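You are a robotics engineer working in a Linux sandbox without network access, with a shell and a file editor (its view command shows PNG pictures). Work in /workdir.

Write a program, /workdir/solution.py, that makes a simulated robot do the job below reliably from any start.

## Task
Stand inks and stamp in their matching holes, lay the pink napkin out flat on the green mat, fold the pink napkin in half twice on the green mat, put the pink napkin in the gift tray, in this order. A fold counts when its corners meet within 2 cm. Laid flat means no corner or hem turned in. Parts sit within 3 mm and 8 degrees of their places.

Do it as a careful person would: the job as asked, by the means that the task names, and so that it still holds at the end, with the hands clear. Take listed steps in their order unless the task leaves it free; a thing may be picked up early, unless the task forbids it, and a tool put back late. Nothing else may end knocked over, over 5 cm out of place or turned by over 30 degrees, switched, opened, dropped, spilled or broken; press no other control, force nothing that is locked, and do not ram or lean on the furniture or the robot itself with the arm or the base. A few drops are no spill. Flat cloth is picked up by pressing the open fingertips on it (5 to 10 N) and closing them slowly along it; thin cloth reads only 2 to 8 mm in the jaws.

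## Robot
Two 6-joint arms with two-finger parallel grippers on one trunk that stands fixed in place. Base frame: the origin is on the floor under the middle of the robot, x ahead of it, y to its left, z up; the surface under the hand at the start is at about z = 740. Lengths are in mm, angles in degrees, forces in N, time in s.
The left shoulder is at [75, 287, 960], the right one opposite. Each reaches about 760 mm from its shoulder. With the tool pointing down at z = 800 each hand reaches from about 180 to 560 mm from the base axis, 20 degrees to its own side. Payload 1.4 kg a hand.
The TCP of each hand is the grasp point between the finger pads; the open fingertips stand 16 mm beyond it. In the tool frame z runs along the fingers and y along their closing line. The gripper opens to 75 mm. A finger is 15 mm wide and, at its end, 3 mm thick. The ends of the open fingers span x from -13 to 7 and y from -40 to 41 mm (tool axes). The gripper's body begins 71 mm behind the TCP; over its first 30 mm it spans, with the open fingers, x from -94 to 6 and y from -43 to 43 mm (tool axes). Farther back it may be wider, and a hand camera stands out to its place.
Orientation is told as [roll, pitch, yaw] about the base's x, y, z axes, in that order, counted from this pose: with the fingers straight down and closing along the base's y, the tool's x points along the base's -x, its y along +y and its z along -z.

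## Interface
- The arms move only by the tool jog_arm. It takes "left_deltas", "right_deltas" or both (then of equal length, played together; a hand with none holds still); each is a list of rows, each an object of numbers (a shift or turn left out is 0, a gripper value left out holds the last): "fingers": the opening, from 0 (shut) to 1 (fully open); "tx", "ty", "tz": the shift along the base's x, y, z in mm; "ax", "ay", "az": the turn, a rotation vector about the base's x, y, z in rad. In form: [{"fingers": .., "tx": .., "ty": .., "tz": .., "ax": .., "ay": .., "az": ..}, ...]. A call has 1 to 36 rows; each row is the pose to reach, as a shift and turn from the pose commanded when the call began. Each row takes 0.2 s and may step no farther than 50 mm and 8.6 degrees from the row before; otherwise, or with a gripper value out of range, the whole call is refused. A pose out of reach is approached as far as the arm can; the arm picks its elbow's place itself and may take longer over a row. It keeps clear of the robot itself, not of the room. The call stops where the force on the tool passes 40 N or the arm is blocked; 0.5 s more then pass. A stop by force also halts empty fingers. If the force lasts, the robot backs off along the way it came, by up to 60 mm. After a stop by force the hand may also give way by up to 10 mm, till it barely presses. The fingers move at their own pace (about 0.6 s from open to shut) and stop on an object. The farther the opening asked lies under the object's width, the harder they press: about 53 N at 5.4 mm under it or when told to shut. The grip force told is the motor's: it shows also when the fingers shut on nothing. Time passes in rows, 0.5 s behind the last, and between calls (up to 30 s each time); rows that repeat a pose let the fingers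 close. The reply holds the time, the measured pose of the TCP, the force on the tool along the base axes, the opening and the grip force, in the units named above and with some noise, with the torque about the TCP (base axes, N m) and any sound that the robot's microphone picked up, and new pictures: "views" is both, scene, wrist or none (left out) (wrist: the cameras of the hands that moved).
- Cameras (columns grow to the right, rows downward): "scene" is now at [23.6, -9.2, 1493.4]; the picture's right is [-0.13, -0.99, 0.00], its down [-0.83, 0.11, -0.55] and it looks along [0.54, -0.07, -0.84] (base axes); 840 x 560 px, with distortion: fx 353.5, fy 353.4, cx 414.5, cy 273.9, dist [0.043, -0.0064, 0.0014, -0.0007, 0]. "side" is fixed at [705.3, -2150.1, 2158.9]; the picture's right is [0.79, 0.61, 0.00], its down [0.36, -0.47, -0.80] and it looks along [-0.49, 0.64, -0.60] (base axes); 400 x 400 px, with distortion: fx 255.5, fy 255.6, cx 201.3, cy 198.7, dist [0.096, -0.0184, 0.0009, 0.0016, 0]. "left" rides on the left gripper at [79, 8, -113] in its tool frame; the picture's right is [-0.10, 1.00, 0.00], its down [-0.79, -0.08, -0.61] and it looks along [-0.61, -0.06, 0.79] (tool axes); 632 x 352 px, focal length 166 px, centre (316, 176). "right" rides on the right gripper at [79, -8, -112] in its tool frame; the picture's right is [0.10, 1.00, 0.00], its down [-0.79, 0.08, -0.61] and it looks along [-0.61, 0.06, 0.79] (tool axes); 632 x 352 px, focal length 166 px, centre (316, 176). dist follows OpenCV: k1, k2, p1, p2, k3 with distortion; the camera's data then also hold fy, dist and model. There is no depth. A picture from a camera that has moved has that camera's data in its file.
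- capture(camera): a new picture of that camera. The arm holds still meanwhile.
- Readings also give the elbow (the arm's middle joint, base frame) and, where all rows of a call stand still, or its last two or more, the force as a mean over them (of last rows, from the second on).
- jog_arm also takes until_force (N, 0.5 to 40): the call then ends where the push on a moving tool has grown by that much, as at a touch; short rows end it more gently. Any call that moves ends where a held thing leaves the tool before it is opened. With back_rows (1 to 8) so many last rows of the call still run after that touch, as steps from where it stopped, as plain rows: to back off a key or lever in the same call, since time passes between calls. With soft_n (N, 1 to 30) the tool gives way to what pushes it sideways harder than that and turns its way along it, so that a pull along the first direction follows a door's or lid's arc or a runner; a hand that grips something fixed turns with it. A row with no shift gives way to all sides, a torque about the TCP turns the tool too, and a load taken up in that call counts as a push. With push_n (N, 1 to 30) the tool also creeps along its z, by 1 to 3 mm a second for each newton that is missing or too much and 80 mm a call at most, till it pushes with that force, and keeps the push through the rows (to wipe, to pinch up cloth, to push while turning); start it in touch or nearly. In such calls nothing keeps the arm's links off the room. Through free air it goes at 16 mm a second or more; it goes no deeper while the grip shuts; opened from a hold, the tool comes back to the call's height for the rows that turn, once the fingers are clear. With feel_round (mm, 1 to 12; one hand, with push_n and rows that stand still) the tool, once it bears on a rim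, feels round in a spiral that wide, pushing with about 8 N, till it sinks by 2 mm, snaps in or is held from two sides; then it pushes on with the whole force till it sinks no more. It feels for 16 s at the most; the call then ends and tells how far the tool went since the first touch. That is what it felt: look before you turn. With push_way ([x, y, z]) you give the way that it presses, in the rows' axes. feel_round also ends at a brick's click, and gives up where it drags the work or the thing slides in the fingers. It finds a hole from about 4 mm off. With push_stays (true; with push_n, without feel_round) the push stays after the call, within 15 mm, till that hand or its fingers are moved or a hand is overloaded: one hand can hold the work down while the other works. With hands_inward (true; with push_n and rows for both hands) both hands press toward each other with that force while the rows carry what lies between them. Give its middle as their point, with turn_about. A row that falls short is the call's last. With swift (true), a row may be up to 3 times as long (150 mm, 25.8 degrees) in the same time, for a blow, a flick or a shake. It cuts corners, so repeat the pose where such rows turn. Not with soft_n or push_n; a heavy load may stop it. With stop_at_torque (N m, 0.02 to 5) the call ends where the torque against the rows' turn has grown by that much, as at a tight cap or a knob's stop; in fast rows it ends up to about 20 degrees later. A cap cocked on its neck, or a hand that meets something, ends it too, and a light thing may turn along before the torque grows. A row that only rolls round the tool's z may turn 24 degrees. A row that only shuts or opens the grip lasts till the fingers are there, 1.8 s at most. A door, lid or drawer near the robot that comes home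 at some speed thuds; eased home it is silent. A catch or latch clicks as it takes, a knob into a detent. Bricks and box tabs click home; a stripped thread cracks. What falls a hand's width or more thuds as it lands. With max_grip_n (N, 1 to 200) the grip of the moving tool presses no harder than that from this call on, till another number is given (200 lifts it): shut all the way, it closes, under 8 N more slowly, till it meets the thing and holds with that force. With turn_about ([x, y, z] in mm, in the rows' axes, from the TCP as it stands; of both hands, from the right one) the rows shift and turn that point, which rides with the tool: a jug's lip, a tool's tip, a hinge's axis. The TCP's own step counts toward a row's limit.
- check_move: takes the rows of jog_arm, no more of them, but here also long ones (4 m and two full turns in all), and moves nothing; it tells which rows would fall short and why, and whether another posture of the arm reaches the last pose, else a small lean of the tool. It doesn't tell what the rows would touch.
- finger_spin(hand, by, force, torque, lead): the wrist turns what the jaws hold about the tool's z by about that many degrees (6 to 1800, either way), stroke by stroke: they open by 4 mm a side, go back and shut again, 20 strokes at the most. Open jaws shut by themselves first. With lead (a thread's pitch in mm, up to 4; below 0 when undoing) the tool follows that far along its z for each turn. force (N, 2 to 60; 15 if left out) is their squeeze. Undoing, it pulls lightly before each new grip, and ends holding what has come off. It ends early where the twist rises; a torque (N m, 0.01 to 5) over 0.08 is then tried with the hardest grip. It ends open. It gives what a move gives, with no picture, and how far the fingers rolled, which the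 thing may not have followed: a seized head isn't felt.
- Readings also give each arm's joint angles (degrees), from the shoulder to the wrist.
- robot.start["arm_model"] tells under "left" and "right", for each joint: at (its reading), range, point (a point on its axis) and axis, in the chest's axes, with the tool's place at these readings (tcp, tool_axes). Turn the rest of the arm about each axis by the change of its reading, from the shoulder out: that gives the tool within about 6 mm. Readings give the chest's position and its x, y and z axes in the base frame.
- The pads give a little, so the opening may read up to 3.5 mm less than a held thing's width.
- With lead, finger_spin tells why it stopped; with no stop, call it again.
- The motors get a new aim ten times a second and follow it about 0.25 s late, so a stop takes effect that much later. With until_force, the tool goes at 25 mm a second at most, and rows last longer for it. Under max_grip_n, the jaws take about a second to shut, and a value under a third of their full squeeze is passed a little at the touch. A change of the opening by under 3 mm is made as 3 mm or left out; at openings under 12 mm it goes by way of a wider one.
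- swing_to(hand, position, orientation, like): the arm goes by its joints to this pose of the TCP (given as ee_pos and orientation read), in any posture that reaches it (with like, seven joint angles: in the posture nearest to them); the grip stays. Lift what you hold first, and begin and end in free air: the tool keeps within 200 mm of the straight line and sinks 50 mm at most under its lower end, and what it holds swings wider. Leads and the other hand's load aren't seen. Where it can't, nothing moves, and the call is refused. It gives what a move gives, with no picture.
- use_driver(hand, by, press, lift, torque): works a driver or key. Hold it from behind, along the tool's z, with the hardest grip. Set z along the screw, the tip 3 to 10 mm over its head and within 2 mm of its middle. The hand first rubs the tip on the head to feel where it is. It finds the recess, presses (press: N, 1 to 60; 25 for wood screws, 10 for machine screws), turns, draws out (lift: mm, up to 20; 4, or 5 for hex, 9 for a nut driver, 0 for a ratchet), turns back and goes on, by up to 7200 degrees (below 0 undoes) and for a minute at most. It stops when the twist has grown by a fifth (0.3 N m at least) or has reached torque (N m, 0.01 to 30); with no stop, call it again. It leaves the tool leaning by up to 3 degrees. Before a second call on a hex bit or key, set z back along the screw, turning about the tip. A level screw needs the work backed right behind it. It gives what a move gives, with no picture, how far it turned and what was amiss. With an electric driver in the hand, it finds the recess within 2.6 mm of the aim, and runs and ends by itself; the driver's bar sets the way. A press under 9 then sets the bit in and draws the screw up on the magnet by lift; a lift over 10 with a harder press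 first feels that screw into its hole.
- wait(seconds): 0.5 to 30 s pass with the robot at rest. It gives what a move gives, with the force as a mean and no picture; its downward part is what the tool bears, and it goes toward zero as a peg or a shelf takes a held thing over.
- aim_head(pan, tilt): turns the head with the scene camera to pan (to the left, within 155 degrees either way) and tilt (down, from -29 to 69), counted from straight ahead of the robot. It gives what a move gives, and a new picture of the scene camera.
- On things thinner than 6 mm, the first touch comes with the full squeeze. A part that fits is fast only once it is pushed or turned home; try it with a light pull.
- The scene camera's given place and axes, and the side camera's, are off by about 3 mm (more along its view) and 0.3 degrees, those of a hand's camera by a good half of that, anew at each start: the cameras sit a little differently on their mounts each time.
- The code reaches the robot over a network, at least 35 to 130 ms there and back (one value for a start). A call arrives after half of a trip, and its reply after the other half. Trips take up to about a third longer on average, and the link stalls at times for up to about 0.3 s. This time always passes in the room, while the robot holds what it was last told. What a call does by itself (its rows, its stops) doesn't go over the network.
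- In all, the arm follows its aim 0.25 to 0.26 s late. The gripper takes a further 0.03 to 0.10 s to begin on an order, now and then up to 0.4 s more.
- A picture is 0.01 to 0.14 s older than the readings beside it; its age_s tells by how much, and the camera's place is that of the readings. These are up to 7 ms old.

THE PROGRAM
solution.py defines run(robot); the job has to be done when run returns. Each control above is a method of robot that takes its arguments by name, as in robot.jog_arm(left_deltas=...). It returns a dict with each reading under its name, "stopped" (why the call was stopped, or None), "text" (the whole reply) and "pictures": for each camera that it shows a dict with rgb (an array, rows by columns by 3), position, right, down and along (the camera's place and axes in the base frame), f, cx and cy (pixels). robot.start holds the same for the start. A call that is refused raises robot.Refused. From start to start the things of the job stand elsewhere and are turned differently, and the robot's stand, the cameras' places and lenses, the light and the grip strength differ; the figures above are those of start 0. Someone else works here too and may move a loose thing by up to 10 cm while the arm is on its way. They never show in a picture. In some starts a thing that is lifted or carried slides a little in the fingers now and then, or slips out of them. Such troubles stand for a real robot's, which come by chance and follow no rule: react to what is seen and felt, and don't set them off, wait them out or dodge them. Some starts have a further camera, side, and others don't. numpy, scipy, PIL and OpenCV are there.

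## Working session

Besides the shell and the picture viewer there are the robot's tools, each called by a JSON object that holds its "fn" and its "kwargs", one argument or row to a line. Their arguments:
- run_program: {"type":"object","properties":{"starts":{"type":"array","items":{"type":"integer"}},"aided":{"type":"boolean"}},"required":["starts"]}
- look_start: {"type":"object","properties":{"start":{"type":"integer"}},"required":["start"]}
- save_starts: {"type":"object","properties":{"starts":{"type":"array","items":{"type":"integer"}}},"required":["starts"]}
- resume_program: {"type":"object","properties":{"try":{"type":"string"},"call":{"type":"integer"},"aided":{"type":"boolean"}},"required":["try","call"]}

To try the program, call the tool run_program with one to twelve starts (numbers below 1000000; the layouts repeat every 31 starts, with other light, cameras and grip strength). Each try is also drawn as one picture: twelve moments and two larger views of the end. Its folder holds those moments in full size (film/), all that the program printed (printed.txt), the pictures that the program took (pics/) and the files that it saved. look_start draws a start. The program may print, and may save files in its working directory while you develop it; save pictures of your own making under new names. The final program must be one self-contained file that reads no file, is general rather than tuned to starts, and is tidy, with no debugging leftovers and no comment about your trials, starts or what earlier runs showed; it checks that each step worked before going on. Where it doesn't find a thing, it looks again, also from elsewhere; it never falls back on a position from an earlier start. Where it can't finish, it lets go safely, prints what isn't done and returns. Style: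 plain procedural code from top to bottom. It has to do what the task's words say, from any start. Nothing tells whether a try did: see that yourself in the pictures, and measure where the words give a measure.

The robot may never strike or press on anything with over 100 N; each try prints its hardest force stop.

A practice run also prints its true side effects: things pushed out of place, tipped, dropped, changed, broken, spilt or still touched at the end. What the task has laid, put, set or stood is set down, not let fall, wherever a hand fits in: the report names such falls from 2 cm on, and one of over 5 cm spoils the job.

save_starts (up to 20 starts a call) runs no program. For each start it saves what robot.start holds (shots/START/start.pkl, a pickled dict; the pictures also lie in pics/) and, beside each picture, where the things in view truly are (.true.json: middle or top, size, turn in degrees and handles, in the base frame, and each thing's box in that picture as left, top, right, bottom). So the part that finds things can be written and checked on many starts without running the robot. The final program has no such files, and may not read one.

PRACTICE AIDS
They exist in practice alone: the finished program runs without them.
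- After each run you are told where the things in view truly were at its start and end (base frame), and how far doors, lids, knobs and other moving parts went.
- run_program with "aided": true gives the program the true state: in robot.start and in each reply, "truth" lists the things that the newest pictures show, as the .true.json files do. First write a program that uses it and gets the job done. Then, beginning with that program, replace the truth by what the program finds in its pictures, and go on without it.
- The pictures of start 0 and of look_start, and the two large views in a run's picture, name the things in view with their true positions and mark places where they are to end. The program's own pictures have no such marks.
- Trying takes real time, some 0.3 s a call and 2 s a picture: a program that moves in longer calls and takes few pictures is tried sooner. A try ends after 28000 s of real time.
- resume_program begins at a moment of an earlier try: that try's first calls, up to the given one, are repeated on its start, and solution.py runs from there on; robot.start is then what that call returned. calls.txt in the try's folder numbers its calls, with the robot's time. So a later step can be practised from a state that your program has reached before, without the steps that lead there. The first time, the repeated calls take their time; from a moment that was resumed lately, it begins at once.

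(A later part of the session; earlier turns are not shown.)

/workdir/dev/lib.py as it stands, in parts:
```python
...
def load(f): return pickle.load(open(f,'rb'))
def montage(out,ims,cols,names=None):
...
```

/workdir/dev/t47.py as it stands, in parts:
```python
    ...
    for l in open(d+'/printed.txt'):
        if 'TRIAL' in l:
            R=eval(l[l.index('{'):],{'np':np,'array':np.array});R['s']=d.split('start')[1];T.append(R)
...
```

```bash
cd /workdir/dev; sed -i "s/if 'TRIAL' in l:/if '] TRIAL' in l:/" t47.py; python3 t47.py 091 | cut -c1-230
```

```text
1 0 V1 L 311 312 op 70 F [10, 10] ln [28, 28] in (24, 18) sp 5     c  25+ 45| 24+ 34  [4.2, 3.5] 0 
1 reset [-133.  143. -148.  138.] [-139.  151. -151.  145.] [-80. -72. -70. -72.]
1 1 V1 L 290 297 op 60 F [16, 10] ln [40, 4] in (24, 24) sp 9     c  33+  6| 29+  2  [2.1, 2.4] 0 
1 reset [-138.  143. -146.  141.] [-146.  150. -150.  147.] [-78. -75. -74. -72.]
1 2 V1 L 295 297 op 70 F [6, 24] ln [36, 20] in (24, 24) sp 5     c  33+ 28| 29+ 20  [3.1, 4.5] 0 
1 reset [-130.  136. -140.  134.] [-148.  155. -154.  153.] [-75. -71. -71. -69.]
1 3 V1 L 303 307 op 52 F [16, 3] ln [36, 12] in (24, 18) sp 9     c  18+ 20| 11+ 15  [6.6, 2.4] 0 
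1 reset [-134.  139. -147.  141.] [-143.  149. -151.  150.] [-77. -72. -74. -70.]
1 4 V1 L 292 302 op 60 F [16, 16] ln [40, 12] in (32, 18) sp 9     c  23+ 22| 19+ 13  [3.1, 2.8] 0 
1 reset [-132.  133. -145.  143.] [-148.  148. -156.  157.] [-80. -75. -76. -67.]
1 5 V2 L 296 313 op 70 F [6, 6] ln [32, 4] in (24, 24) sp 5   g   0+ -0|  0+ -0  g2   0+ -0|  0+ -0  c   0+  0|  0+ -0  l   0+  0|  0+ -0 [13.3, 0.0] 0 
1 6 V1 L 291 316 op 70 F [6, 3] ln [36, 12] in (24, 18) sp 5     c  25+ 24| 30+ 27  [2.4, 2.8] 1 
1 reset [-138.  136. -141.  144.] [-148.  150. -151.  158.] [-75. -76. -75. -69.]
1 7 V1 L 298 308 op 70 F [10, 6] ln [40, 8] in (24, 24) sp 9     c   8+  2|  4+  2  [2.1, 1.8] 0 
1 reset [-144.  144. -153.  153.] [-146.  148. -153.  154.] [-76. -78. -73. -71.]
1 lone [-147.  147. -154.  154.]  g  19+ 18| 17+ 14
11 0 V1 L 310 313 op 70 F [16, 10] ln [40, 20] in (32, 18) sp 3     c  27+ 35| 23+ 30  [3.2, 8.3] 0 
11 reset [-134.  141. -144.  138.] [-154.  152. -159.  149.] [-75. -69. -73. -71.]
11 1 V1 L 306 308 op 70 F [16, 16] ln [36, 20] in (18, 24) sp 9     c  23+ 28| 23+ 27  [4.4, 5.1] 3 
11 reset [-139.  144. -144.  140.] [-144.  146. -147.  143.] [-78. -72. -76. -75.]
11 2 V1 L 289 291 op 60 F [10, 24] ln [32, 28] in (32, 18) sp 3     c  14+ 28| 18+ 20  [6.4, 9.0] 1 
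11 reset [-135.  132. -134.  137.] [-139.  141. -138.  147.] [-78. -77. -79. -74.]
11 3 V1 L 281 285 op 60 F [10, 6] ln [40, 20] in (32, 24) sp 5     c   1+ 27|  1+ 23  [2.3, 7.4] 1 
11 reset [-133.  129. -132.  136.] [-148.  142. -147.  150.] [-77. -72. -79. -71.]
11 4 V1 L 291 297 op 52 F [6, 6] ln [40, 20] in (32, 24) sp 3     c  14+ 22| 14+ 16  [2.3, 2.8] 1 
11 reset [-135.  129. -134.  140.] [-148.  142. -146.  152.] [-76. -74. -77. -73.]
11 lone [-148.  142. -145.  152.]  g  26+ 23| 21+ 18
12 0 V1 L 314 318 op 52 F [6, 24] ln [40, 4] in (18, 24) sp 5     c  22+ 21| 21+ 15  [2.1, 8.1] 0 
12 1 V1 L 299 309 op 70 F [6, 24] ln [40, 4] in (18, 18) sp 3     c  25+ 29| 26+ 22  [2.9, 4.6] 1 
12 reset [-145.  142. -147.  151.] [-148.  142. -151.  151.] [-72. -74. -77. -78.]
12 2 V1 L 292 301 op 60 F [6, 3] ln [40, 0] in (18, 18) sp 9     c  22+ 25| 22+ 21  [2.2, 3.6] 0 
12 reset [-144.  139. -147.  152.] [-148.  139. -150.  152.] [-72. -75. -76. -77.]
12 3 V3 L 287 302 op 56 F None ln [36, 0] in (32, 24) sp 5  p  11+  7| 10+  6  g  11+  8| 10+  6  g2  11+  7| 10+  6  c  19+ 18| 19+ 16  l  19+ 18| 19+ 17 [14.4, 3.8] 0 [12, 28, 5, 30, 72]
12 reset [-130.  125. -132.  138.] [-145.  139. -147.  151.] [-74. -77. -79. -81.]
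12 reset [-144.  140. -147.  152.] [-148.  140. -150.  152.] [-73. -73. -77. -77.]
12 reset [-146.  142. -148.  153.] [-149.  143. -150.  153.] [-74. -72. -78. -76.]
12 reset [-148.  143. -149.  154.] [-152.  143. -152.  154.] [-73. -74. -77. -78.]
12 7 V1 L 292 307 op 60 F [10, 10] ln [40, 4] in (24, 18) sp 9     c  24+ 10| 16+ 10  [5.4, 7.0] 1 
12 reset [-140.  139. -150.  150.] [-144.  139. -152.  150.] [-75. -75. -75. -77.]
12 8 V1 L 283 302 op 60 F [10, 10] ln [40, 16] in (32, 18) sp 9     c  19+  6| 14+  6  [7.6, 8.4] 0 
12 reset [-139.  139. -149.  149.] [-142.  139. -149.  149.] [-75. -75. -77. -77.]
12 9 V1 L 280 299 op 60 F [10, 3] ln [32, 16] in (18, 18) sp 5     c  34+  3| 18+  3  [4.3, 2.9] 1 
12 reset [-128.  134. -149.  142.] [-138.  135. -157.  143.] [-79. -75. -75. -79.]
12 10 V2 L 274 300 op 70 F [16, 3] ln [36, 16] in (24, 24) sp 5   g  24+ 16| 19+ 17  g2  22+ 17| 20+ 18  c  28+ 23| 23+ 19  l  45+ 36| 39+ 32 [3.4, 3.1] 1 
12 reset [-114.  118. -130.  126.] [-141.  124. -156.  132.] [-77. -75. -74. -76.]
12 11 V1 L 266 288 op 70 F [10, 6] ln [40, 4] in (18, 24) sp 5     c  26+ 23| 26+ 17  [3.4, 4.3] 0 
12 reset [-123.  126. -139.  136.] [-143.  132. -154.  140.] [-77. -74. -76. -76.]
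12 12 V1 L 275 295 op 52 F [6, 6] ln [32, 28] in (32, 24) sp 5     c  18+ 13| 17+  3  [6.1, 2.7] 0 
12 reset [-129.  126. -142.  145.] [-142.  127. -154.  145.] [-76. -77. -76. -74.]
12 13 V1 L 269 298 op 60 F [6, 10] ln [32, 20] in (18, 24) sp 3     c  42+  5| 25+  7  [0.0, 2.5] 1 
12 reset [-122.  124. -140.  138.] [-143.  129. -159.  143.] [-74. -78. -74. -75.]
12 14 V3 L 272 302 op 56 F [4, 4] ln [36, 12] in (24, 18) sp 5  p  10+ 14|  7+ 14  g  17+ 16| 14+ 15  g2  10+ 14|  7+ 14  c  34+ 40| 26+ 28  l  48+ 47| 44+ 36 [3.6, 2.9] 2 [0, 16, 18, 0, 60]
12 reset [-109.   89.  -95.  115.] [-109.   89.  -95.  115.] [-68. -80. -84. -72.]
12 lone [-109.   90.  -96.  115.]  g  23+ 18| 21+ 21
13 0 V3 L 312 315 op 56 F [4, 4] ln [40, 20] in (24, 24) sp 5  p  12+ 11| 13+ 10  g  15+ 13| 15+ 12  g2  12+ 11| 13+ 10  c  40+ 29| 46+ 35  l  54+ 41| 62+ 46 [2.4, 2.4] 1 [0, 16, 18, 30, 72]
13 reset [-123.  128. -130.  126.] [-145.  148. -156.  147.] [-81. -71. -74. -75.]
13 1 V2 L 293 303 op 70 F [16, 6] ln [40, 16] in (24, 18) sp 5   g  22+ 20| 22+ 20  g2  22+ 20| 20+ 20  c  16+ 25| 18+ 26  l  27+ 42| 29+ 42 [2.8, 2.8] 1 
13 reset [-140.  146. -150.  145.] [-143.  148. -152.  147.] [-79. -72. -74. -74.]
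13 2 V1 L 291 300 op 60 F [6, 3] ln [40, 24] in (32, 24) sp 9     c  21+ 24| 25+ 37  [2.4, 2.8] 0 
13 reset [-132.  143. -139.  128.] [-142.  152. -149.  141.] [-80. -70. -76. -80.]
13 3 V1 L 294 290 op 70 F [16, 16] ln [40, 16] in (24, 18) sp 9     c  42+ 26| 41+ 23  [2.8, 3.2] 3 
13 reset [-127.  136. -136.  127.] [-142.  151. -152.  145.] [-80. -69. -76. -78.]
13 4 V1 L 294 296 op 52 F [16, 3] ln [40, 0] in (32, 24) sp 5     c   0+ -0|  0+ -0  [16.8, 0.0] 0 
13 reset [-143.  151. -152.  144.] [-145.  151. -154.  144.] [-79. -72. -73. -79.]
13 5 V1 L 297 299 op 60 F [10, 10] ln [40, 24] in (32, 24) sp 3     c  16+ 18| 21+ 26  [2.4, 3.6] 0 
13 reset [-144.  153. -148.  139.] [-148.  153. -152.  140.] [-78. -67. -72. -82.]
13 6 V1 L 301 293 op 52 F [16, 16] ln [40, 16] in (18, 24) sp 3     c   9+ 19|  9+ 25  [3.6, 3.2] 0 
13 reset [-139.  152. -145.  132.] [-145.  152. -151.  134.] [-78. -67. -73. -85.]
13 7 V3 L 297 285 op 56 F [4, 4] ln [40, 24] in (32, 24) sp 5  p  14+  8| 14+  4  g  14+ 10| 15+  7  g2  14+  8| 15+  5  c  24+ 26| 27+ 50  l  35+ 37| 40+ 51 [3.2, 4.4] 0 [12, 4, 18, 15, 60]
13 reset [-131.  142. -138.  127.] [-148.  149. -155.  137.] [-78. -64. -72. -90.]
13 8 V1 L 297 293 op 52 F [6, 16] ln [36, 20] in (18, 24) sp 3     c  23+ 17| 26+ 15  [4.8, 2.4] 0 
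13 reset [-129.  136. -134.  126.] [-145.  157. -150.  146.] [-80. -61. -76. -82.]
13 lone [-147.  155. -152.  144.]  g  21+ 21| 23+ 22
14 0 V1 L 316 312 op 52 F [16, 6] ln [36, 4] in (24, 18) sp 5     c  17+ 15| 18+ 18  [3.2, 7.2] 0 
14 reset [-148.  152. -148.  143.] [-151.  152. -152.  143.] [-76. -76. -73. -76.]
14 1 V2 L 303 295 op 70 F [16, 24] ln [40, 12] in (32, 18) sp 5   g  26+ 12| 26+ 13  g2  25+ 16| 26+ 17  c  30+ 15| 33+ 19  l  35+ 37| 39+ 44 [4.1, 5.0] 2 
14 reset [-129.  139. -134.  124.] [-145.  150. -150.  136.] [-76. -72. -72. -72.]
14 2 V1 L 295 285 op 70 F [6, 10] ln [40, 12] in (32, 18) sp 5     c  26+ 25| 29+ 26  [5.3, 4.1] 0 
14 reset [-132.  141. -135.  127.] [-137.  155. -141.  141.] [-76. -73. -73. -72.]
14 3 V3 L 292 282 op 44 F [4, 4] ln [32, 20] in (24, 18) sp 5  p   8+  7| 12+  8  g  14+ 16| 18+ 16  g2   8+  8| 12+  9  c  17+ 21| 30+ 22  l  23+ 36| 36+ 36 [3.6, 8.6] 3 [12, 28, 18, 15, 72]
14 reset [-110.  120. -116.  107.] [-148.  161. -158.  150.] [-74. -68. -68. -68.]
14 4 V3 L 308 307 op 44 F [4, 4] ln [36, 0] in (18, 24) sp 5  p  11+  7| 14+  6  g  12+  9| 14+  8  g2  11+  7| 14+  6  c  24+ 23| 26+ 25  l  33+ 37| 34+ 40 [16.3, 3.7] 0 [25, 4, 5, 30, 72]
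14 reset [-128.  138. -139.  128.] [-149.  152. -159.  143.] [-74. -75. -68. -73.]
14 lone [-146.  155. -156.  147.]  g  20+ 21| 29+ 26
19 reset [-125.  144. -166.  147.] [-124.  144. -166.  147.] [-57. -70. -94. -81.]
19 0 V1 L 268 313 op 52 F [10, 24] ln [28, 20] in (18, 18) sp 3     c  21+ 11| 30+ 20  [0.0, 7.6] 1 
19 reset [-115.  134. -146.  127.] [-125.  148. -163.  141.] [-53. -70. -93. -75.]
19 1 V3 L 272 304 op 56 F [4, 4] ln [36, 20] in (32, 24) sp 5  p   6+  7|  4+  8  g  12+ 10|  8+ 12  g2   7+  7|  4+  8  c  28+ 24| 29+ 29  l  35+ 38| 33+ 42 [3.9, 3.1] 0 [12, 28, 5, 15, 60]
19 reset [-107.  131. -146.  122.] [-118.  150. -156.  140.] [-59. -71. -98. -75.]
19 2 V1 L 267 297 op 70 F [10, 3] ln [28, 28] in (24, 24) sp 5     c  22+ 27| 24+ 28  [7.3, 9.0] 0 
19 reset [-108.  131. -146.  123.] [-120.  149. -158.  141.] [-57. -71. -96. -72.]
19 3 V1 L 268 299 op 52 F [6, 16] ln [36, 12] in (32, 18) sp 5     c  20+ 19| 25+ 18  [5.0, 2.8] 2 
19 reset [-110.  130. -143.  123.] [-125.  148. -161.  141.] [-54. -70. -93. -70.]
19 4 V1 L 272 301 op 60 F [6, 6] ln [36, 12] in (32, 18) sp 3     c  30+ 21| 33+ 26  [3.4, 2.8] 0 
19 reset [-109.  132. -144.  121.] [-123.  150. -158.  139.] [-56. -70. -94. -72.]
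19 5 V1 L 272 296 op 70 F [10, 10] ln [20, 28] in (18, 18) sp 9     c  31+ 25| 32+ 29  [2.2, 7.8] 3 
19 reset [-108.  133. -144.  119.] [-128.  148. -166.  134.] [-58. -70. -94. -75.]
19 6 V3 L 275 299 op 44 F [4, 4] ln [32, 12] in (18, 24) sp 5  p  13+  2| 12+  2  g  13+  8| 13+  8  g2  13+  2| 12+  2  c  17+ 17| 20+ 20  l  28+ 24| 28+ 32 [4.2, 4.5] 0 [0, 4, 5, 15, 60]
19 reset [-108.  138. -147.  117.] [-122.  152. -164.  131.] [-61. -70. -94. -81.]
19 7 V1 L 275 296 op 70 F [16, 6] ln [28, 20] in (24, 18) sp 5     c  28+ 20| 40+ 29  [0.0, 2.2] 3 
19 reset [-104.  134. -135.  106.] [-104.  134. -135.  106.] [-56. -69. -96. -83.]
19 8 V3 L 239 242 op 44 F [4, 4] ln [36, 4] in (32, 24) sp 5  p   2+  1| -3+ -0  g   2+  3| -1+  1  g2   2+  1| -0+ -0  c   5+  8| -7+  9  l   4+ 10| -6+ 18 [15.7, 8.7] 1 [25, 28, 18, 30, 60]
19 reset [ -99.  123. -140.  116.] [ -99.  123. -140.  116.] [-57. -77. -95. -75.]
19 lone [ -99.  123. -140.  116.]  g  12+ 12| 10+ 11
2 0 V1 L 311 317 op 52 F [10, 10] ln [20, 28] in (24, 18) sp 5     c  20+ 21| 18+ 18  [4.8, 7.5] 0 
2 reset [-144.  146. -152.  150.] [-147.  146. -155.  151.] [-76. -75. -76. -74.]
2 1 V1 L 293 306 op 60 F [10, 3] ln [36, 4] in (18, 18) sp 5     c  26+ 20| 24+ 20  [5.1, 7.9] 1 
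2 reset [-140.  142. -150.  148.] [-144.  145. -152.  151.] [-76. -72. -75. -72.]
2 2 V1 L 285 303 op 60 F [6, 10] ln [24, 28] in (32, 18) sp 9     c  22+ 21| 16+ 14  [2.2, 3.1] 0 
2 reset [-130.  132. -147.  146.] [-138.  139. -155.  153.] [-82. -75. -74. -71.]
2 3 V1 L 277 308 op 60 F [16, 6] ln [40, 12] in (32, 18) sp 3     c  23+ 13| 17+ 14  [2.6, 2.6] 1 
2 reset [-127.  130. -148.  144.] [-136.  134. -156.  149.] [-82. -74. -75. -72.]
2 4 V1 L 269 305 op 70 F [10, 24] ln [28, 20] in (18, 18) sp 3     c  22+ 26| 29+ 21  [1.5, 3.1] 1 
2 reset [-126.  124. -139.  141.] [-139.  143. -150.  159.] [-80. -71. -78. -70.]
2 5 V1 L 283 309 op 52 F [6, 10] ln [40, 4] in (18, 24) sp 9     c  20+  9| 19+ 10  [2.2, 7.3] 0 
2 reset [-135.  133. -146.  147.] [-137.  140. -148.  155.] [-78. -72. -74. -70.]
2 6 V3 L 277 302 op 56 F None ln [32, 20] in (24, 24) sp 5  p   4+  8| -0+  7  g  10+  8|  7+  8  g2   4+  6| -0+  6  c  17+ 27| 12+ 24  l  39+ 35| 34+ 32 [2.4, 2.9] 0 [25, 16, 5, 0, 72]
2 reset [-113.  104. -110.  119.] [-148.  138. -146.  154.] [-75. -71. -81. -68.]
2 7 V3 L 287 300 op 56 F None ln [36, 12] in (24, 18) sp 5  p  24+  1| 11+ -3  g  26+ 11| 12+  8  g2  24+  1| 11+ -3  c  43+  7| 33+  2  l  60+ 22| 50+ 18 [2.9, 4.0] 0 [25, 16, 5, 0, 72]
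2 reset [-122.  114. -126.  134.] [-155.  130. -156.  144.] [-73. -72. -76. -68.]
2 8 V2 L 284 300 op 70 F [6, 24] ln [20, 28] in (24, 18) sp 5   g  27+ 12| 19+ 10  g2  27+ 13| 19+ 10  c  45+ 22| 35+ 11  l  49+ 37| 40+ 21 [2.6, 3.3] 1 
2 reset [-105.   98. -112.  119.] [-134.  145. -139.  163.] [-79. -72. -82. -60.]
2 9 V1 L 280 303 op 60 F [16, 3] ln [40, 4] in (18, 24) sp 3     c  19+ 17| 22+ 18  [6.6, 3.3] 0 
2 reset [-133.  124. -132.  141.] [-139.  142. -139.  158.] [-71. -76. -76. -66.]
2 lone [-145.  136. -145.  153.]  g  23+ 23| 20+ 18
31 1 V3 L 310 313 op 44 F None ln [40, 4] in (18, 24) sp 5  p  18+ 16| 20+ 16  g  16+ 18| 16+ 18  g2  14+ 16| 14+ 16  c  34+ 27| 50+ 35  l  51+ 35| 67+ 44 [2.4, 3.0] 0 [0, 16, 5, 30, 72]
31 reset [-102.  124. -139.  116.] [-102.  124. -139.  116.] [-77. -76. -75. -76.]
31 reset [-102.  124. -139.  116.] [-102.  124. -139.  116.] [-77. -76. -75. -76.]
31 reset [-102.  124. -139.  116.] [-102.  124. -139.  116.] [-77. -76. -75. -76.]
31 reset [-102.  124. -139.  116.] [-102.  124. -139.  116.] [-77. -76. -75. -76.]
31 reset [-102.  124. -139.  116.] [-102.  124. -139.  116.] [-77. -76. -75. -76.]
31 reset [-102.  124. -139.  116.] [-102.  124. -139.  116.] [-77. -76. -75. -76.]
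31 reset [-102.  124. -139.  116.] [-102.  124. -139.  116.] [-77. -76. -75. -76.]
31 reset [-102.  124. -139.  116.] [-102.  124. -139.  116.] [-77. -76. -75. -76.]
31 reset [-102.  124. -139.  116.] [-102.  124. -139.  116.] [-77. -76. -75. -76.]
31 reset [-102.  124. -139.  116.] [-102.  124. -139.  116.] [-77. -76. -75. -76.]
31 reset [-102.  124. -139.  116.] [-102.  124. -139.  116.] [-77. -76. -75. -76.]
31 reset [-102.  124. -139.  116.] [-102.  124. -139.  116.] [-77. -76. -75. -76.]
31 reset [-102.  124. -139.  116.] [-102.  124. -139.  116.] [-77. -76. -75. -76.]
31 reset [-102.  124. -139.  116.] [-102.  124. -139.  116.] [-77. -76. -75. -76.]
31 reset [-102.  124. -139.  116.] [-102.  124. -139.  116.] [-77. -76. -75. -76.]
31 reset [-102.  124. -139.  116.] [-102.  124. -139.  116.] [-77. -76. -75. -76.]
31 reset [-102.  124. -139.  116.] [-102.  124. -139.  116.] [-77. -76. -75. -76.]
31 reset [-102.  124. -139.  116.] [-102.  124. -139.  116.] [-77. -76. -75. -76.]
31 reset [-102.  124. -139.  116.] [-102.  124. -139.  116.] [-77. -76. -75. -76.]
31 reset [-102.  124. -139.  116.] [-102.  124. -139.  116.] [-77. -76. -75. -76.]
31 reset [-102.  124. -139.  116.] [-102.  124. -139.  116.] [-77. -76. -75. -76.]
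31 reset [-102.  124. -139.  116.] [-102.  124. -139.  116.] [-77. -76. -75. -76.]
31 reset [-102.  124. -139.  116.] [-102.  124. -139.  116.] [-77. -76. -75. -76.]
31 reset [-102.  124. -139.  116.] [-102.  124. -139.  116.] [-77. -76. -75. -76.]
31 reset [-102.  124. -139.  116.] [-102.  124. -139.  116.] [-77. -76. -75. -76.]
31 reset [-102.  124. -139.  116.] [-102.  124. -139.  116.] [-77. -76. -75. -76.]
31 reset [-102.  124. -139.  116.] [-102.  124. -139.  116.] [-77. -76. -75. -76.]
31 reset [-102.  124. -139.  116.] [-102.  124. -139.  116.] [-77. -76. -75. -76.]
31 reset [-102.  124. -139.  116.] [-102.  124. -139.  116.] [-77. -76. -75. -76.]
31 reset [-102.  124. -139.  116.] [-102.  124. -139.  116.] [-77. -76. -75. -76.]
< truncated lines 157-164 >
31 reset [-102.  124. -139.  116.] [-102.  124. -139.  116.] [-77. -76. -75. -76.]
31 reset [-102.  124. -139.  116.] [-102.  124. -139.  116.] [-77. -76. -75. -76.]
31 reset [-102.  124. -139.  116.] [-102.  124. -139.  116.] [-77. -76. -75. -76.]
31 reset [-102.  124. -139.  116.] [-102.  124. -139.  116.] [-77. -76. -75. -76.]
31 reset [-102.  124. -139.  116.] [-102.  124. -139.  116.] [-77. -76. -75. -76.]
31 reset [-102.  124. -139.  116.] [-102.  124. -139.  116.] [-77. -76. -75. -76.]
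31 reset [-102.  124. -139.  116.] [-102.  124. -139.  116.] [-77. -76. -75. -76.]
31 reset [-102.  124. -139.  116.] [-102.  124. -139.  116.] [-77. -76. -75. -76.]
31 reset [-102.  124. -139.  116.] [-102.  124. -139.  116.] [-77. -76. -75. -76.]
31 reset [-102.  124. -139.  116.] [-102.  124. -139.  116.] [-77. -76. -75. -76.]
31 reset [-102.  124. -139.  116.] [-102.  124. -139.  116.] [-77. -76. -75. -76.]
31 reset [-102.  124. -139.  116.] [-102.  124. -139.  116.] [-77. -76. -75. -76.]
31 reset [-102.  124. -139.  116.] [-102.  124. -139.  116.] [-77. -76. -75. -76.]
31 reset [-102.  124. -139.  116.] [-102.  124. -139.  116.] [-77. -76. -75. -76.]
31 reset [-102.  124. -139.  116.] [-102.  124. -139.  116.] [-77. -76. -75. -76.]
31 reset [-102.  124. -139.  116.] [-102.  124. -139.  116.] [-77. -76. -75. -76.]
31 reset [-102.  124. -139.  116.] [-102.  124. -139.  116.] [-77. -76. -75. -76.]
31 reset [-102.  124. -139.  116.] [-102.  124. -139.  116.] [-77. -76. -75. -76.]
31 reset [-102.  124. -139.  116.] [-102.  124. -139.  116.] [-77. -76. -75. -76.]
31 reset [-102.  124. -139.  116.] [-102.  124. -139.  116.] [-77. -76. -75. -76.]
31 reset [-102.  124. -139.  116.] [-102.  124. -139.  116.] [-77. -76. -75. -76.]
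31 reset [-102.  124. -139.  116.] [-102.  124. -139.  116.] [-77. -76. -75. -76.]
31 reset [-102.  124. -139.  116.] [-102.  124. -139.  116.] [-77. -76. -75. -76.]
31 reset [-102.  124. -139.  116.] [-102.  124. -139.  116.] [-77. -76. -75. -76.]
31 reset [-102.  124. -139.  116.] [-102.  124. -139.  116.] [-77. -76. -75. -76.]
31 reset [-102.  124. -139.  116.] [-102.  124. -139.  116.] [-77. -76. -75. -76.]
31 reset [-102.  124. -139.  116.] [-102.  124. -139.  116.] [-77. -76. -75. -76.]
31 reset [-102.  124. -139.  116.] [-102.  124. -139.  116.] [-77. -76. -75. -76.]
31 reset [-102.  124. -139.  116.] [-102.  124. -139.  116.] [-77. -76. -75. -76.]
31 reset [-102.  124. -139.  116.] [-102.  124. -139.  116.] [-77. -76. -75. -76.]
31 reset [-102.  124. -139.  116.] [-102.  124. -139.  116.] [-77. -76. -75. -76.]
31 reset [-102.  124. -139.  116.] [-102.  124. -139.  116.] [-77. -76. -75. -76.]
31 reset [-102.  124. -139.  116.] [-102.  124. -139.  116.] [-77. -76. -75. -76.]
31 reset [-102.  124. -139.  116.] [-102.  124. -139.  116.] [-77. -76. -75. -76.]
31 reset [-102.  124. -139.  116.] [-102.  124. -139.  116.] [-77. -76. -75. -76.]
31 reset [-102.  124. -139.  116.] [-102.  124. -139.  116.] [-77. -76. -75. -76.]
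31 reset [-102.  124. -139.  116.] [-102.  124. -139.  116.] [-77. -76. -75. -76.]
31 reset [-102.  124. -139.  116.] [-102.  124. -139.  116.] [-77. -76. -75. -76.]
31 reset [-102.  124. -139.  116.] [-102.  124. -139.  116.] [-77. -76. -75. -76.]
31 reset [-102.  124. -139.  116.] [-102.  124. -139.  116.] [-77. -76. -75. -76.]
31 reset [-102.  124. -139.  116.] [-102.  124. -139.  116.] [-77. -76. -75. -76.]
31 reset [-102.  124. -139.  116.] [-102.  124. -139.  116.] [-77. -76. -75. -76.]
31 reset [-102.  124. -139.  116.] [-102.  124. -139.  116.] [-77. -76. -75. -76.]
31 reset [-102.  124. -139.  116.] [-102.  124. -139.  116.] [-77. -76. -75. -76.]
31 reset [-102.  124. -139.  116.] [-102.  124. -139.  116.] [-77. -76. -75. -76.]
31 reset [-102.  124. -139.  116.] [-102.  124. -139.  116.] [-77. -76. -75. -76.]
31 reset [-102.  124. -139.  116.] [-102.  124. -139.  116.] [-77. -76. -75. -76.]
31 reset [-102.  124. -139.  116.] [-102.  124. -139.  116.] [-77. -76. -75. -76.]
31 reset [-102.  124. -139.  116.] [-102.  124. -139.  116.] [-77. -76. -75. -76.]
31 reset [-102.  124. -139.  116.] [-102.  124. -139.  116.] [-77. -76. -75. -76.]
31 reset [-102.  124. -139.  116.] [-102.  124. -139.  116.] [-77. -76. -75. -76.]
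31 lone [-102.  124. -139.  115.]  g   8+ 22|  4+ 23
38 0 V3 L 315 311 op 44 F None ln [36, 20] in (24, 24) sp 5  p   2+  5|  1+  6  g   3+  7|  2+  8  g2   2+  5|  1+  6  c   3+ 10|  2+ 10  l  10+ 15| 10+ 16 [5.1, 0.0] 2 [25, 28, 18, 30, 72]
38 2 V1 L 304 299 op 60 F [6, 6] ln [32, 20] in (24, 18) sp 3     c  17+ 29| 18+ 28  [0.0, 5.5] 1 
38 reset [-134.  134. -132.  132.] [-137.  134. -136.  133.] [-75. -78. -75. -73.]
38 3 V1 L 276 272 op 60 F [6, 3] ln [36, 20] in (24, 24) sp 3     c  14+ 17| 14+ 15  [2.3, 8.9] 0 
38 reset [-133.  132. -131.  133.] [-152.  150. -151.  150.] [-76. -76. -77. -71.]
38 5 V1 L 301 301 op 60 F [16, 10] ln [40, 4] in (18, 24) sp 3     c   9+ -4| 10+ -4  [0.0, 0.0] 0 
38 reset [-144.  142. -141.  143.] [-149.  149. -146.  150.] [-74. -77. -77. -72.]
38 6 V2 L 298 296 op 70 F [16, 3] ln [36, 0] in (18, 18) sp 5   g   5+ -0|  5+ -0  g2   5+ -0|  5+ -0  c   5+ -0|  5+ -0  l   6+  0|  7+  1 [1.5, 0.0] 1 
38 reset [-137.  135. -133.  136.] [-157.  153. -155.  154.] [-75. -72. -76. -67.]
38 reset [-155.  154. -154.  155.] [-157.  156. -156.  155.] [-75. -77. -76. -72.]
38 lone [-156.  156. -156.  156.]  g  20+ 27| 22+ 29
4 0 V3 L 315 316 op 56 F [4, 4] ln [40, 12] in (24, 18) sp 5  p   6+  4|  7+  4  g   8+  6|  9+  6  g2   6+  4|  7+  4  c  30+ 23| 32+ 26  l  43+ 33| 45+ 35 [3.5, 2.9] 0 [25, 4, 10, 30, 60]
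4 reset [-134.  133. -138.  139.] [-142.  146. -147.  154.] [-82. -72. -76. -67.]
4 1 V2 L 288 301 op 70 F [10, 6] ln [40, 4] in (24, 18) sp 5   g   9+  9| 14+ 18  g2  11+  8| 16+ 18  c  24+ 15| 28+ 32  l  54+ 24| 57+ 46 [1.6, 2.6] 0 
4 reset [-128.  133. -134.  129.] [-153.  145. -158.  143.] [-78. -74. -72. -76.]
4 2 V1 L 298 301 op 52 F [16, 3] ln [40, 8] in (18, 18) sp 9     c   3+ 27|  5+ 29  [0.0, 2.6] 0 
4 reset [-137.  140. -140.  138.] [-152.  147. -156.  145.] [-79. -74. -75. -75.]
4 3 V1 L 298 301 op 60 F [16, 16] ln [40, 4] in (24, 18) sp 3     c  27+ 16| 30+ 21  [7.0, 9.0] 1 
4 reset [-142.  144. -142.  139.] [-146.  146. -148.  142.] [-78. -74. -75. -75.]
4 4 V1 L 292 289 op 70 F [10, 10] ln [40, 4] in (18, 24) sp 9     c  28+ 31| 31+ 28  [4.0, 7.8] 4 
4 reset [-119.  118. -118.  118.] [-152.  141. -152.  142.] [-77. -77. -76. -77.]
4 5 V1 L 293 293 op 52 F [16, 6] ln [40, 0] in (32, 24) sp 9     c   4+ -0|  8+  1  [13.8, 1.6] 0 
4 reset [-145.  143. -142.  143.] [-152.  146. -150.  145.] [-77. -75. -76. -76.]
4 reset [-149.  148. -147.  148.] [-151.  150. -150.  149.] [-75. -74. -74. -73.]
4 7 V1 L 301 298 op 60 F [10, 10] ln [36, 0] in (24, 24) sp 3     c   0+ -0|  0+ -0  [0.0, 0.0] 0 
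4 8 V2 L 301 298 op 70 F [6, 16] ln [40, 0] in (18, 18) sp 5   g  22+ 16| 25+ 17  g2  23+ 20| 25+ 24  c  25+ 19| 28+ 27  l  36+ 29| 38+ 39 [6.2, 2.9] 3 
4 reset [-129.  131. -126.  124.] [-154.  148. -153.  143.] [-78. -74. -75. -75.]
4 9 V1 L 302 296 op 60 F [16, 6] ln [40, 4] in (18, 24) sp 9     c  31+ 19| 30+ 22  [4.2, 2.9] 0 
4 reset [-140.  144. -142.  139.] [-151.  146. -154.  142.] [-80. -75. -73. -75.]
4 lone [-147.  151. -149.  146.]  g  21+ 23| 27+ 27
8 0 V3 L 307 313 op 56 F None ln [40, 16] in (32, 24) sp 5  p  18+ 16| 17+ 15  g  23+ 20| 22+ 18  g2  18+ 16| 17+ 15  c  25+ 31| 18+ 29  l  58+ 50| 42+ 48 [2.4, 8.5] 0 [0, 16, 10, 15, 72]
8 reset [ -95.  114. -110.   91.] [ -95.  114. -110.   91.] [-80. -77. -72. -75.]
8 reset [ -95.  114. -110.   91.] [ -95.  114. -110.   91.] [-80. -77. -72. -75.]
8 reset [ -95.  114. -110.   91.] [ -95.  114. -110.   91.] [-80. -77. -72. -75.]
8 reset [ -95.  114. -110.   91.] [ -95.  114. -110.   91.] [-80. -77. -72. -75.]
8 reset [ -95.  114. -110.   91.] [ -95.  114. -110.   91.] [-80. -77. -72. -75.]
8 reset [ -95.  114. -110.   91.] [ -95.  114. -110.   91.] [-80. -77. -72. -75.]
8 reset [ -95.  114. -110.   91.] [ -95.  114. -110.   91.] [-80. -77. -72. -75.]
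8 7 V1 L 209 201 op 70 F [6, 24] ln [40, 0] in (18, 24) sp 3     c  35+ 23| 26+ 18  [14.1, 5.5] 1 
8 reset [ -94.  115. -116.   96.] [ -94.  111. -116.   92.] [-80. -77. -72. -74.]
8 reset [ -92.  112. -115.   94.] [ -92.  112. -115.   94.] [-80. -78. -72. -74.]
8 reset [ -92.  112. -115.   94.] [ -92.  112. -115.   94.] [-80. -78. -72. -74.]
8 reset [ -92.  112. -115.   94.] [ -92.  112. -115.   94.] [-80. -78. -72. -74.]
8 reset [ -92.  112. -115.   94.] [ -92.  112. -115.   94.] [-80. -78. -72. -74.]
8 reset [ -92.  112. -115.   94.] [ -92.  112. -115.   94.] [-80. -78. -72. -74.]
8 reset [ -92.  112. -115.   94.] [ -92.  112. -115.   94.] [-80. -78. -72. -74.]
8 reset [ -92.  112. -115.   94.] [ -92.  112. -115.   94.] [-80. -78. -72. -74.]
8 reset [ -92.  112. -115.   94.] [ -92.  112. -115.   94.] [-80. -78. -72. -74.]
8 reset [ -92.  112. -115.   94.] [ -92.  112. -115.   94.] [-80. -78. -72. -74.]
8 reset [ -92.  112. -115.   94.] [ -92.  112. -115.   94.] [-80. -78. -72. -74.]
8 reset [ -92.  112. -115.   94.] [ -92.  112. -115.   94.] [-80. -78. -72. -74.]
8 reset [ -92.  112. -115.   94.] [ -92.  112. -115.   94.] [-80. -78. -72. -74.]
8 reset [ -92.  112. -115.   94.] [ -92.  112. -115.   94.] [-80. -78. -72. -74.]
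8 reset [ -92.  112. -115.   94.] [ -92.  112. -115.   94.] [-80. -78. -72. -74.]
8 reset [ -92.  112. -115.   94.] [ -92.  112. -115.   94.] [-80. -78. -72. -74.]
8 reset [ -92.  112. -115.   94.] [ -92.  112. -115.   94.] [-80. -78. -72. -74.]
8 reset [ -92.  112. -115.   94.] [ -92.  112. -115.   94.] [-80. -78. -72. -74.]
8 reset [ -92.  112. -115.   94.] [ -92.  112. -115.   94.] [-80. -78. -72. -74.]
8 reset [ -92.  112. -115.   94.] [ -92.  112. -115.   94.] [-80. -78. -72. -74.]
8 reset [ -92.  112. -115.   94.] [ -92.  112. -115.   94.] [-80. -78. -72. -74.]
8 reset [ -92.  112. -115.   94.] [ -92.  112. -115.   94.] [-80. -78. -72. -74.]
8 reset [ -92.  112. -115.   94.] [ -92.  112. -115.   94.] [-80. -78. -72. -74.]
8 reset [ -92.  112. -115.   94.] [ -92.  112. -115.   94.] [-80. -78. -72. -74.]
8 reset [ -92.  112. -115.   94.] [ -92.  112. -115.   94.] [-80. -78. -72. -74.]
8 reset [ -92.  112. -115.   94.] [ -92.  112. -115.   94.] [-80. -78. -72. -74.]
8 reset [ -92.  112. -115.   94.] [ -92.  112. -115.   94.] [-80. -78. -72. -74.]
8 reset [ -92.  112. -115.   94.] [ -92.  112. -115.   94.] [-80. -78. -72. -74.]
8 reset [ -92.  112. -115.   94.] [ -92.  112. -115.   94.] [-80. -78. -72. -74.]
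8 reset [ -92.  112. -115.   94.] [ -92.  112. -115.   94.] [-80. -78. -72. -74.]
8 reset [ -92.  112. -115.   94.] [ -92.  112. -115.   94.] [-80. -78. -72. -74.]
8 reset [ -92.  112. -115.   94.] [ -92.  112. -115.   94.] [-80. -78. -72. -74.]
8 reset [ -92.  112. -115.   94.] [ -92.  112. -115.   94.] [-80. -78. -72. -74.]
8 reset [ -92.  112. -115.   94.] [ -92.  112. -115.   94.] [-80. -78. -72. -74.]
8 reset [ -92.  112. -115.   94.] [ -92.  112. -115.   94.] [-80. -78. -72. -74.]
8 reset [ -92.  112. -115.   94.] [ -92.  112. -115.   94.] [-80. -78. -72. -74.]
8 reset [ -92.  112. -115.   94.] [ -92.  112. -115.   94.] [-80. -78. -72. -74.]
8 reset [ -92.  112. -115.   94.] [ -92.  112. -115.   94.] [-80. -78. -72. -74.]
8 reset [ -92.  112. -115.   94.] [ -92.  112. -115.   94.] [-80. -78. -72. -74.]
8 reset [ -92.  112. -115.   94.] [ -92.  112. -115.   94.] [-80. -78. -72. -74.]
8 reset [ -92.  112. -115.   94.] [ -92.  112. -115.   94.] [-80. -78. -72. -74.]
8 reset [ -92.  112. -115.   94.] [ -92.  112. -115.   94.] [-80. -78. -72. -74.]
8 reset [ -92.  112. -115.   94.] [ -92.  112. -115.   94.] [-80. -78. -72. -74.]
8 reset [ -92.  112. -115.   94.] [ -92.  112. -115.   94.] [-80. -78. -72. -74.]
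8 reset [ -92.  112. -115.   94.] [ -92.  112. -115.   94.] [-80. -78. -72. -74.]
8 reset [ -92.  112. -115.   94.] [ -92.  112. -115.   94.] [-80. -78. -72. -74.]
8 reset [ -92.  112. -115.   94.] [ -92.  112. -115.   94.] [-80. -78. -72. -74.]
8 reset [ -92.  112. -115.   94.] [ -92.  112. -115.   94.] [-80. -78. -72. -74.]
8 reset [ -92.  112. -115.   94.] [ -92.  112. -115.   94.] [-80. -78. -72. -74.]
8 reset [ -92.  112. -115.   94.] [ -92.  112. -115.   94.] [-80. -78. -72. -74.]
8 reset [ -92.  112. -115.   94.] [ -92.  112. -115.   94.] [-80. -78. -72. -74.]
8 reset [ -92.  112. -115.   94.] [ -92.  112. -115.   94.] [-80. -78. -72. -74.]
8 reset [ -92.  112. -115.   94.] [ -92.  112. -115.   94.] [-80. -78. -72. -74.]
8 reset [ -92.  112. -115.   94.] [ -92.  112. -115.   94.] [-80. -78. -72. -74.]
8 reset [ -92.  112. -115.   94.] [ -92.  112. -115.   94.] [-80. -78. -72. -74.]
8 reset [ -92.  112. -115.   94.] [ -92.  112. -115.   94.] [-80. -78. -72. -74.]
8 reset [ -92.  112. -115.   94.] [ -92.  112. -115.   94.] [-80. -78. -72. -74.]
8 reset [ -92.  112. -115.   94.] [ -92.  112. -115.   94.] [-80. -78. -72. -74.]
8 reset [ -92.  112. -115.   94.] [ -92.  112. -115.   94.] [-80. -78. -72. -74.]
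8 reset [ -92.  112. -115.   94.] [ -92.  112. -115.   94.] [-80. -78. -72. -74.]
8 reset [ -92.  112. -115.   94.] [ -92.  112. -115.   94.] [-80. -78. -72. -74.]
8 reset [ -92.  112. -115.   94.] [ -92.  112. -115.   94.] [-80. -78. -72. -74.]
8 reset [ -92.  112. -115.   94.] [ -92.  112. -115.   94.] [-80. -78. -72. -74.]
8 lone [ -92.  113. -115.   96.]  g  16+ 28| 13+ 25
9 0 V1 L 305 315 op 52 F [16, 24] ln [28, 24] in (18, 18) sp 3     c  21+ 25| 16+ 19  [8.8, 2.9] 0 
9 reset [-142.  136. -144.  150.] [-149.  142. -148.  156.] [-75. -74. -79. -74.]
9 1 V3 L 291 304 op 44 F None ln [36, 12] in (24, 24) sp 5  p  25+ 16|  9+ 11  g  20+ 15| 10+ 10  g2  27+ 18| 11+ 12  c  39+ 23| 10+ 18  l  61+ 38| 20+ 31 [2.9, 2.8] 1 [12, 4, 10, 0, 60]
9 reset [-124.  134. -160.  150.] [-129.  138. -163.  153.] [-89. -74. -67. -74.]
9 2 V1 L 267 316 op 52 F [16, 6] ln [32, 28] in (24, 24) sp 5     c  12+ 20| 13+ 17  [5.3, 6.9] 0 
9 reset [-123.  131. -155.  147.] [-139.  140. -164.  153.] [-84. -73. -71. -75.]
9 3 V3 L 279 317 op 44 F [4, 4] ln [28, 28] in (24, 18) sp 5  p  11+ 13| 11+ 10  g  14+ 16| 13+ 12  g2  11+ 13| 11+ 10  c  15+ 24| 14+ 18  l  18+ 28| 18+ 25 [2.8, 9.0] 0 [0, 16, 5, 0, 60]
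9 reset [-115.  121. -139.  133.] [-140.  141. -160.  153.] [-80. -70. -69. -72.]
9 4 V1 L 282 312 op 60 F [6, 24] ln [36, 4] in (18, 18) sp 9     c  23+ 27| 21+ 14  [2.5, 7.8] 0 
9 reset [-126.  122. -141.  145.] [-138.  136. -156.  159.] [-81. -76. -74. -74.]
9 5 V3 L 274 315 op 44 F [4, 4] ln [36, 12] in (18, 24) sp 5  p  14+  3| 13+  4  g  16+ 13| 15+ 12  g2  15+  2| 13+  4  c  18+ 24| 18+ 25  l  42+ 25| 42+ 30 [4.5, 2.7] 0 [0, 28, 10, 15, 60]
9 reset [-116.  113. -132.  134.] [-116.  113. -132.  134.] [-77. -74. -75. -78.]
9 6 V1 L 230 267 op 60 F [6, 24] ln [40, 4] in (24, 24) sp 3     c   8+ 14|  8+ 20  [7.1, 7.3] 0 
9 reset [-114.  114. -129.  128.] [-142.  137. -161.  150.] [-77. -72. -71. -75.]
9 lone [-138.  141. -157.  154.]  g  30+ 25| 26+ 23
```

```bash
cd /workdir/dev; cat > t48.py <<'E'
exec(open('/workdir/dev/lib.py').read())
ims=[];names=[]
for f in sys.argv[2:]:
    pic,T,H,W,mat=load(f)
    ims.append(cv2.resize(pic['rgb'][90:230,140:500],None,fx=2,fy=2,interpolation=cv2.INTER_CUBIC));names.append(f[-30:-4]+' w %s'%W['right'])
montage(sys.argv[1],ims,2,names)
E
F=""; for s in 1 11 12 14 2 9 13 8; do F="$F $(ls ../runs/091_start$s/p*closed.pkl | sort -V | head -1)"; done; python3 t48.py /tmp/a.png $F
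```

```text
(no output)
```

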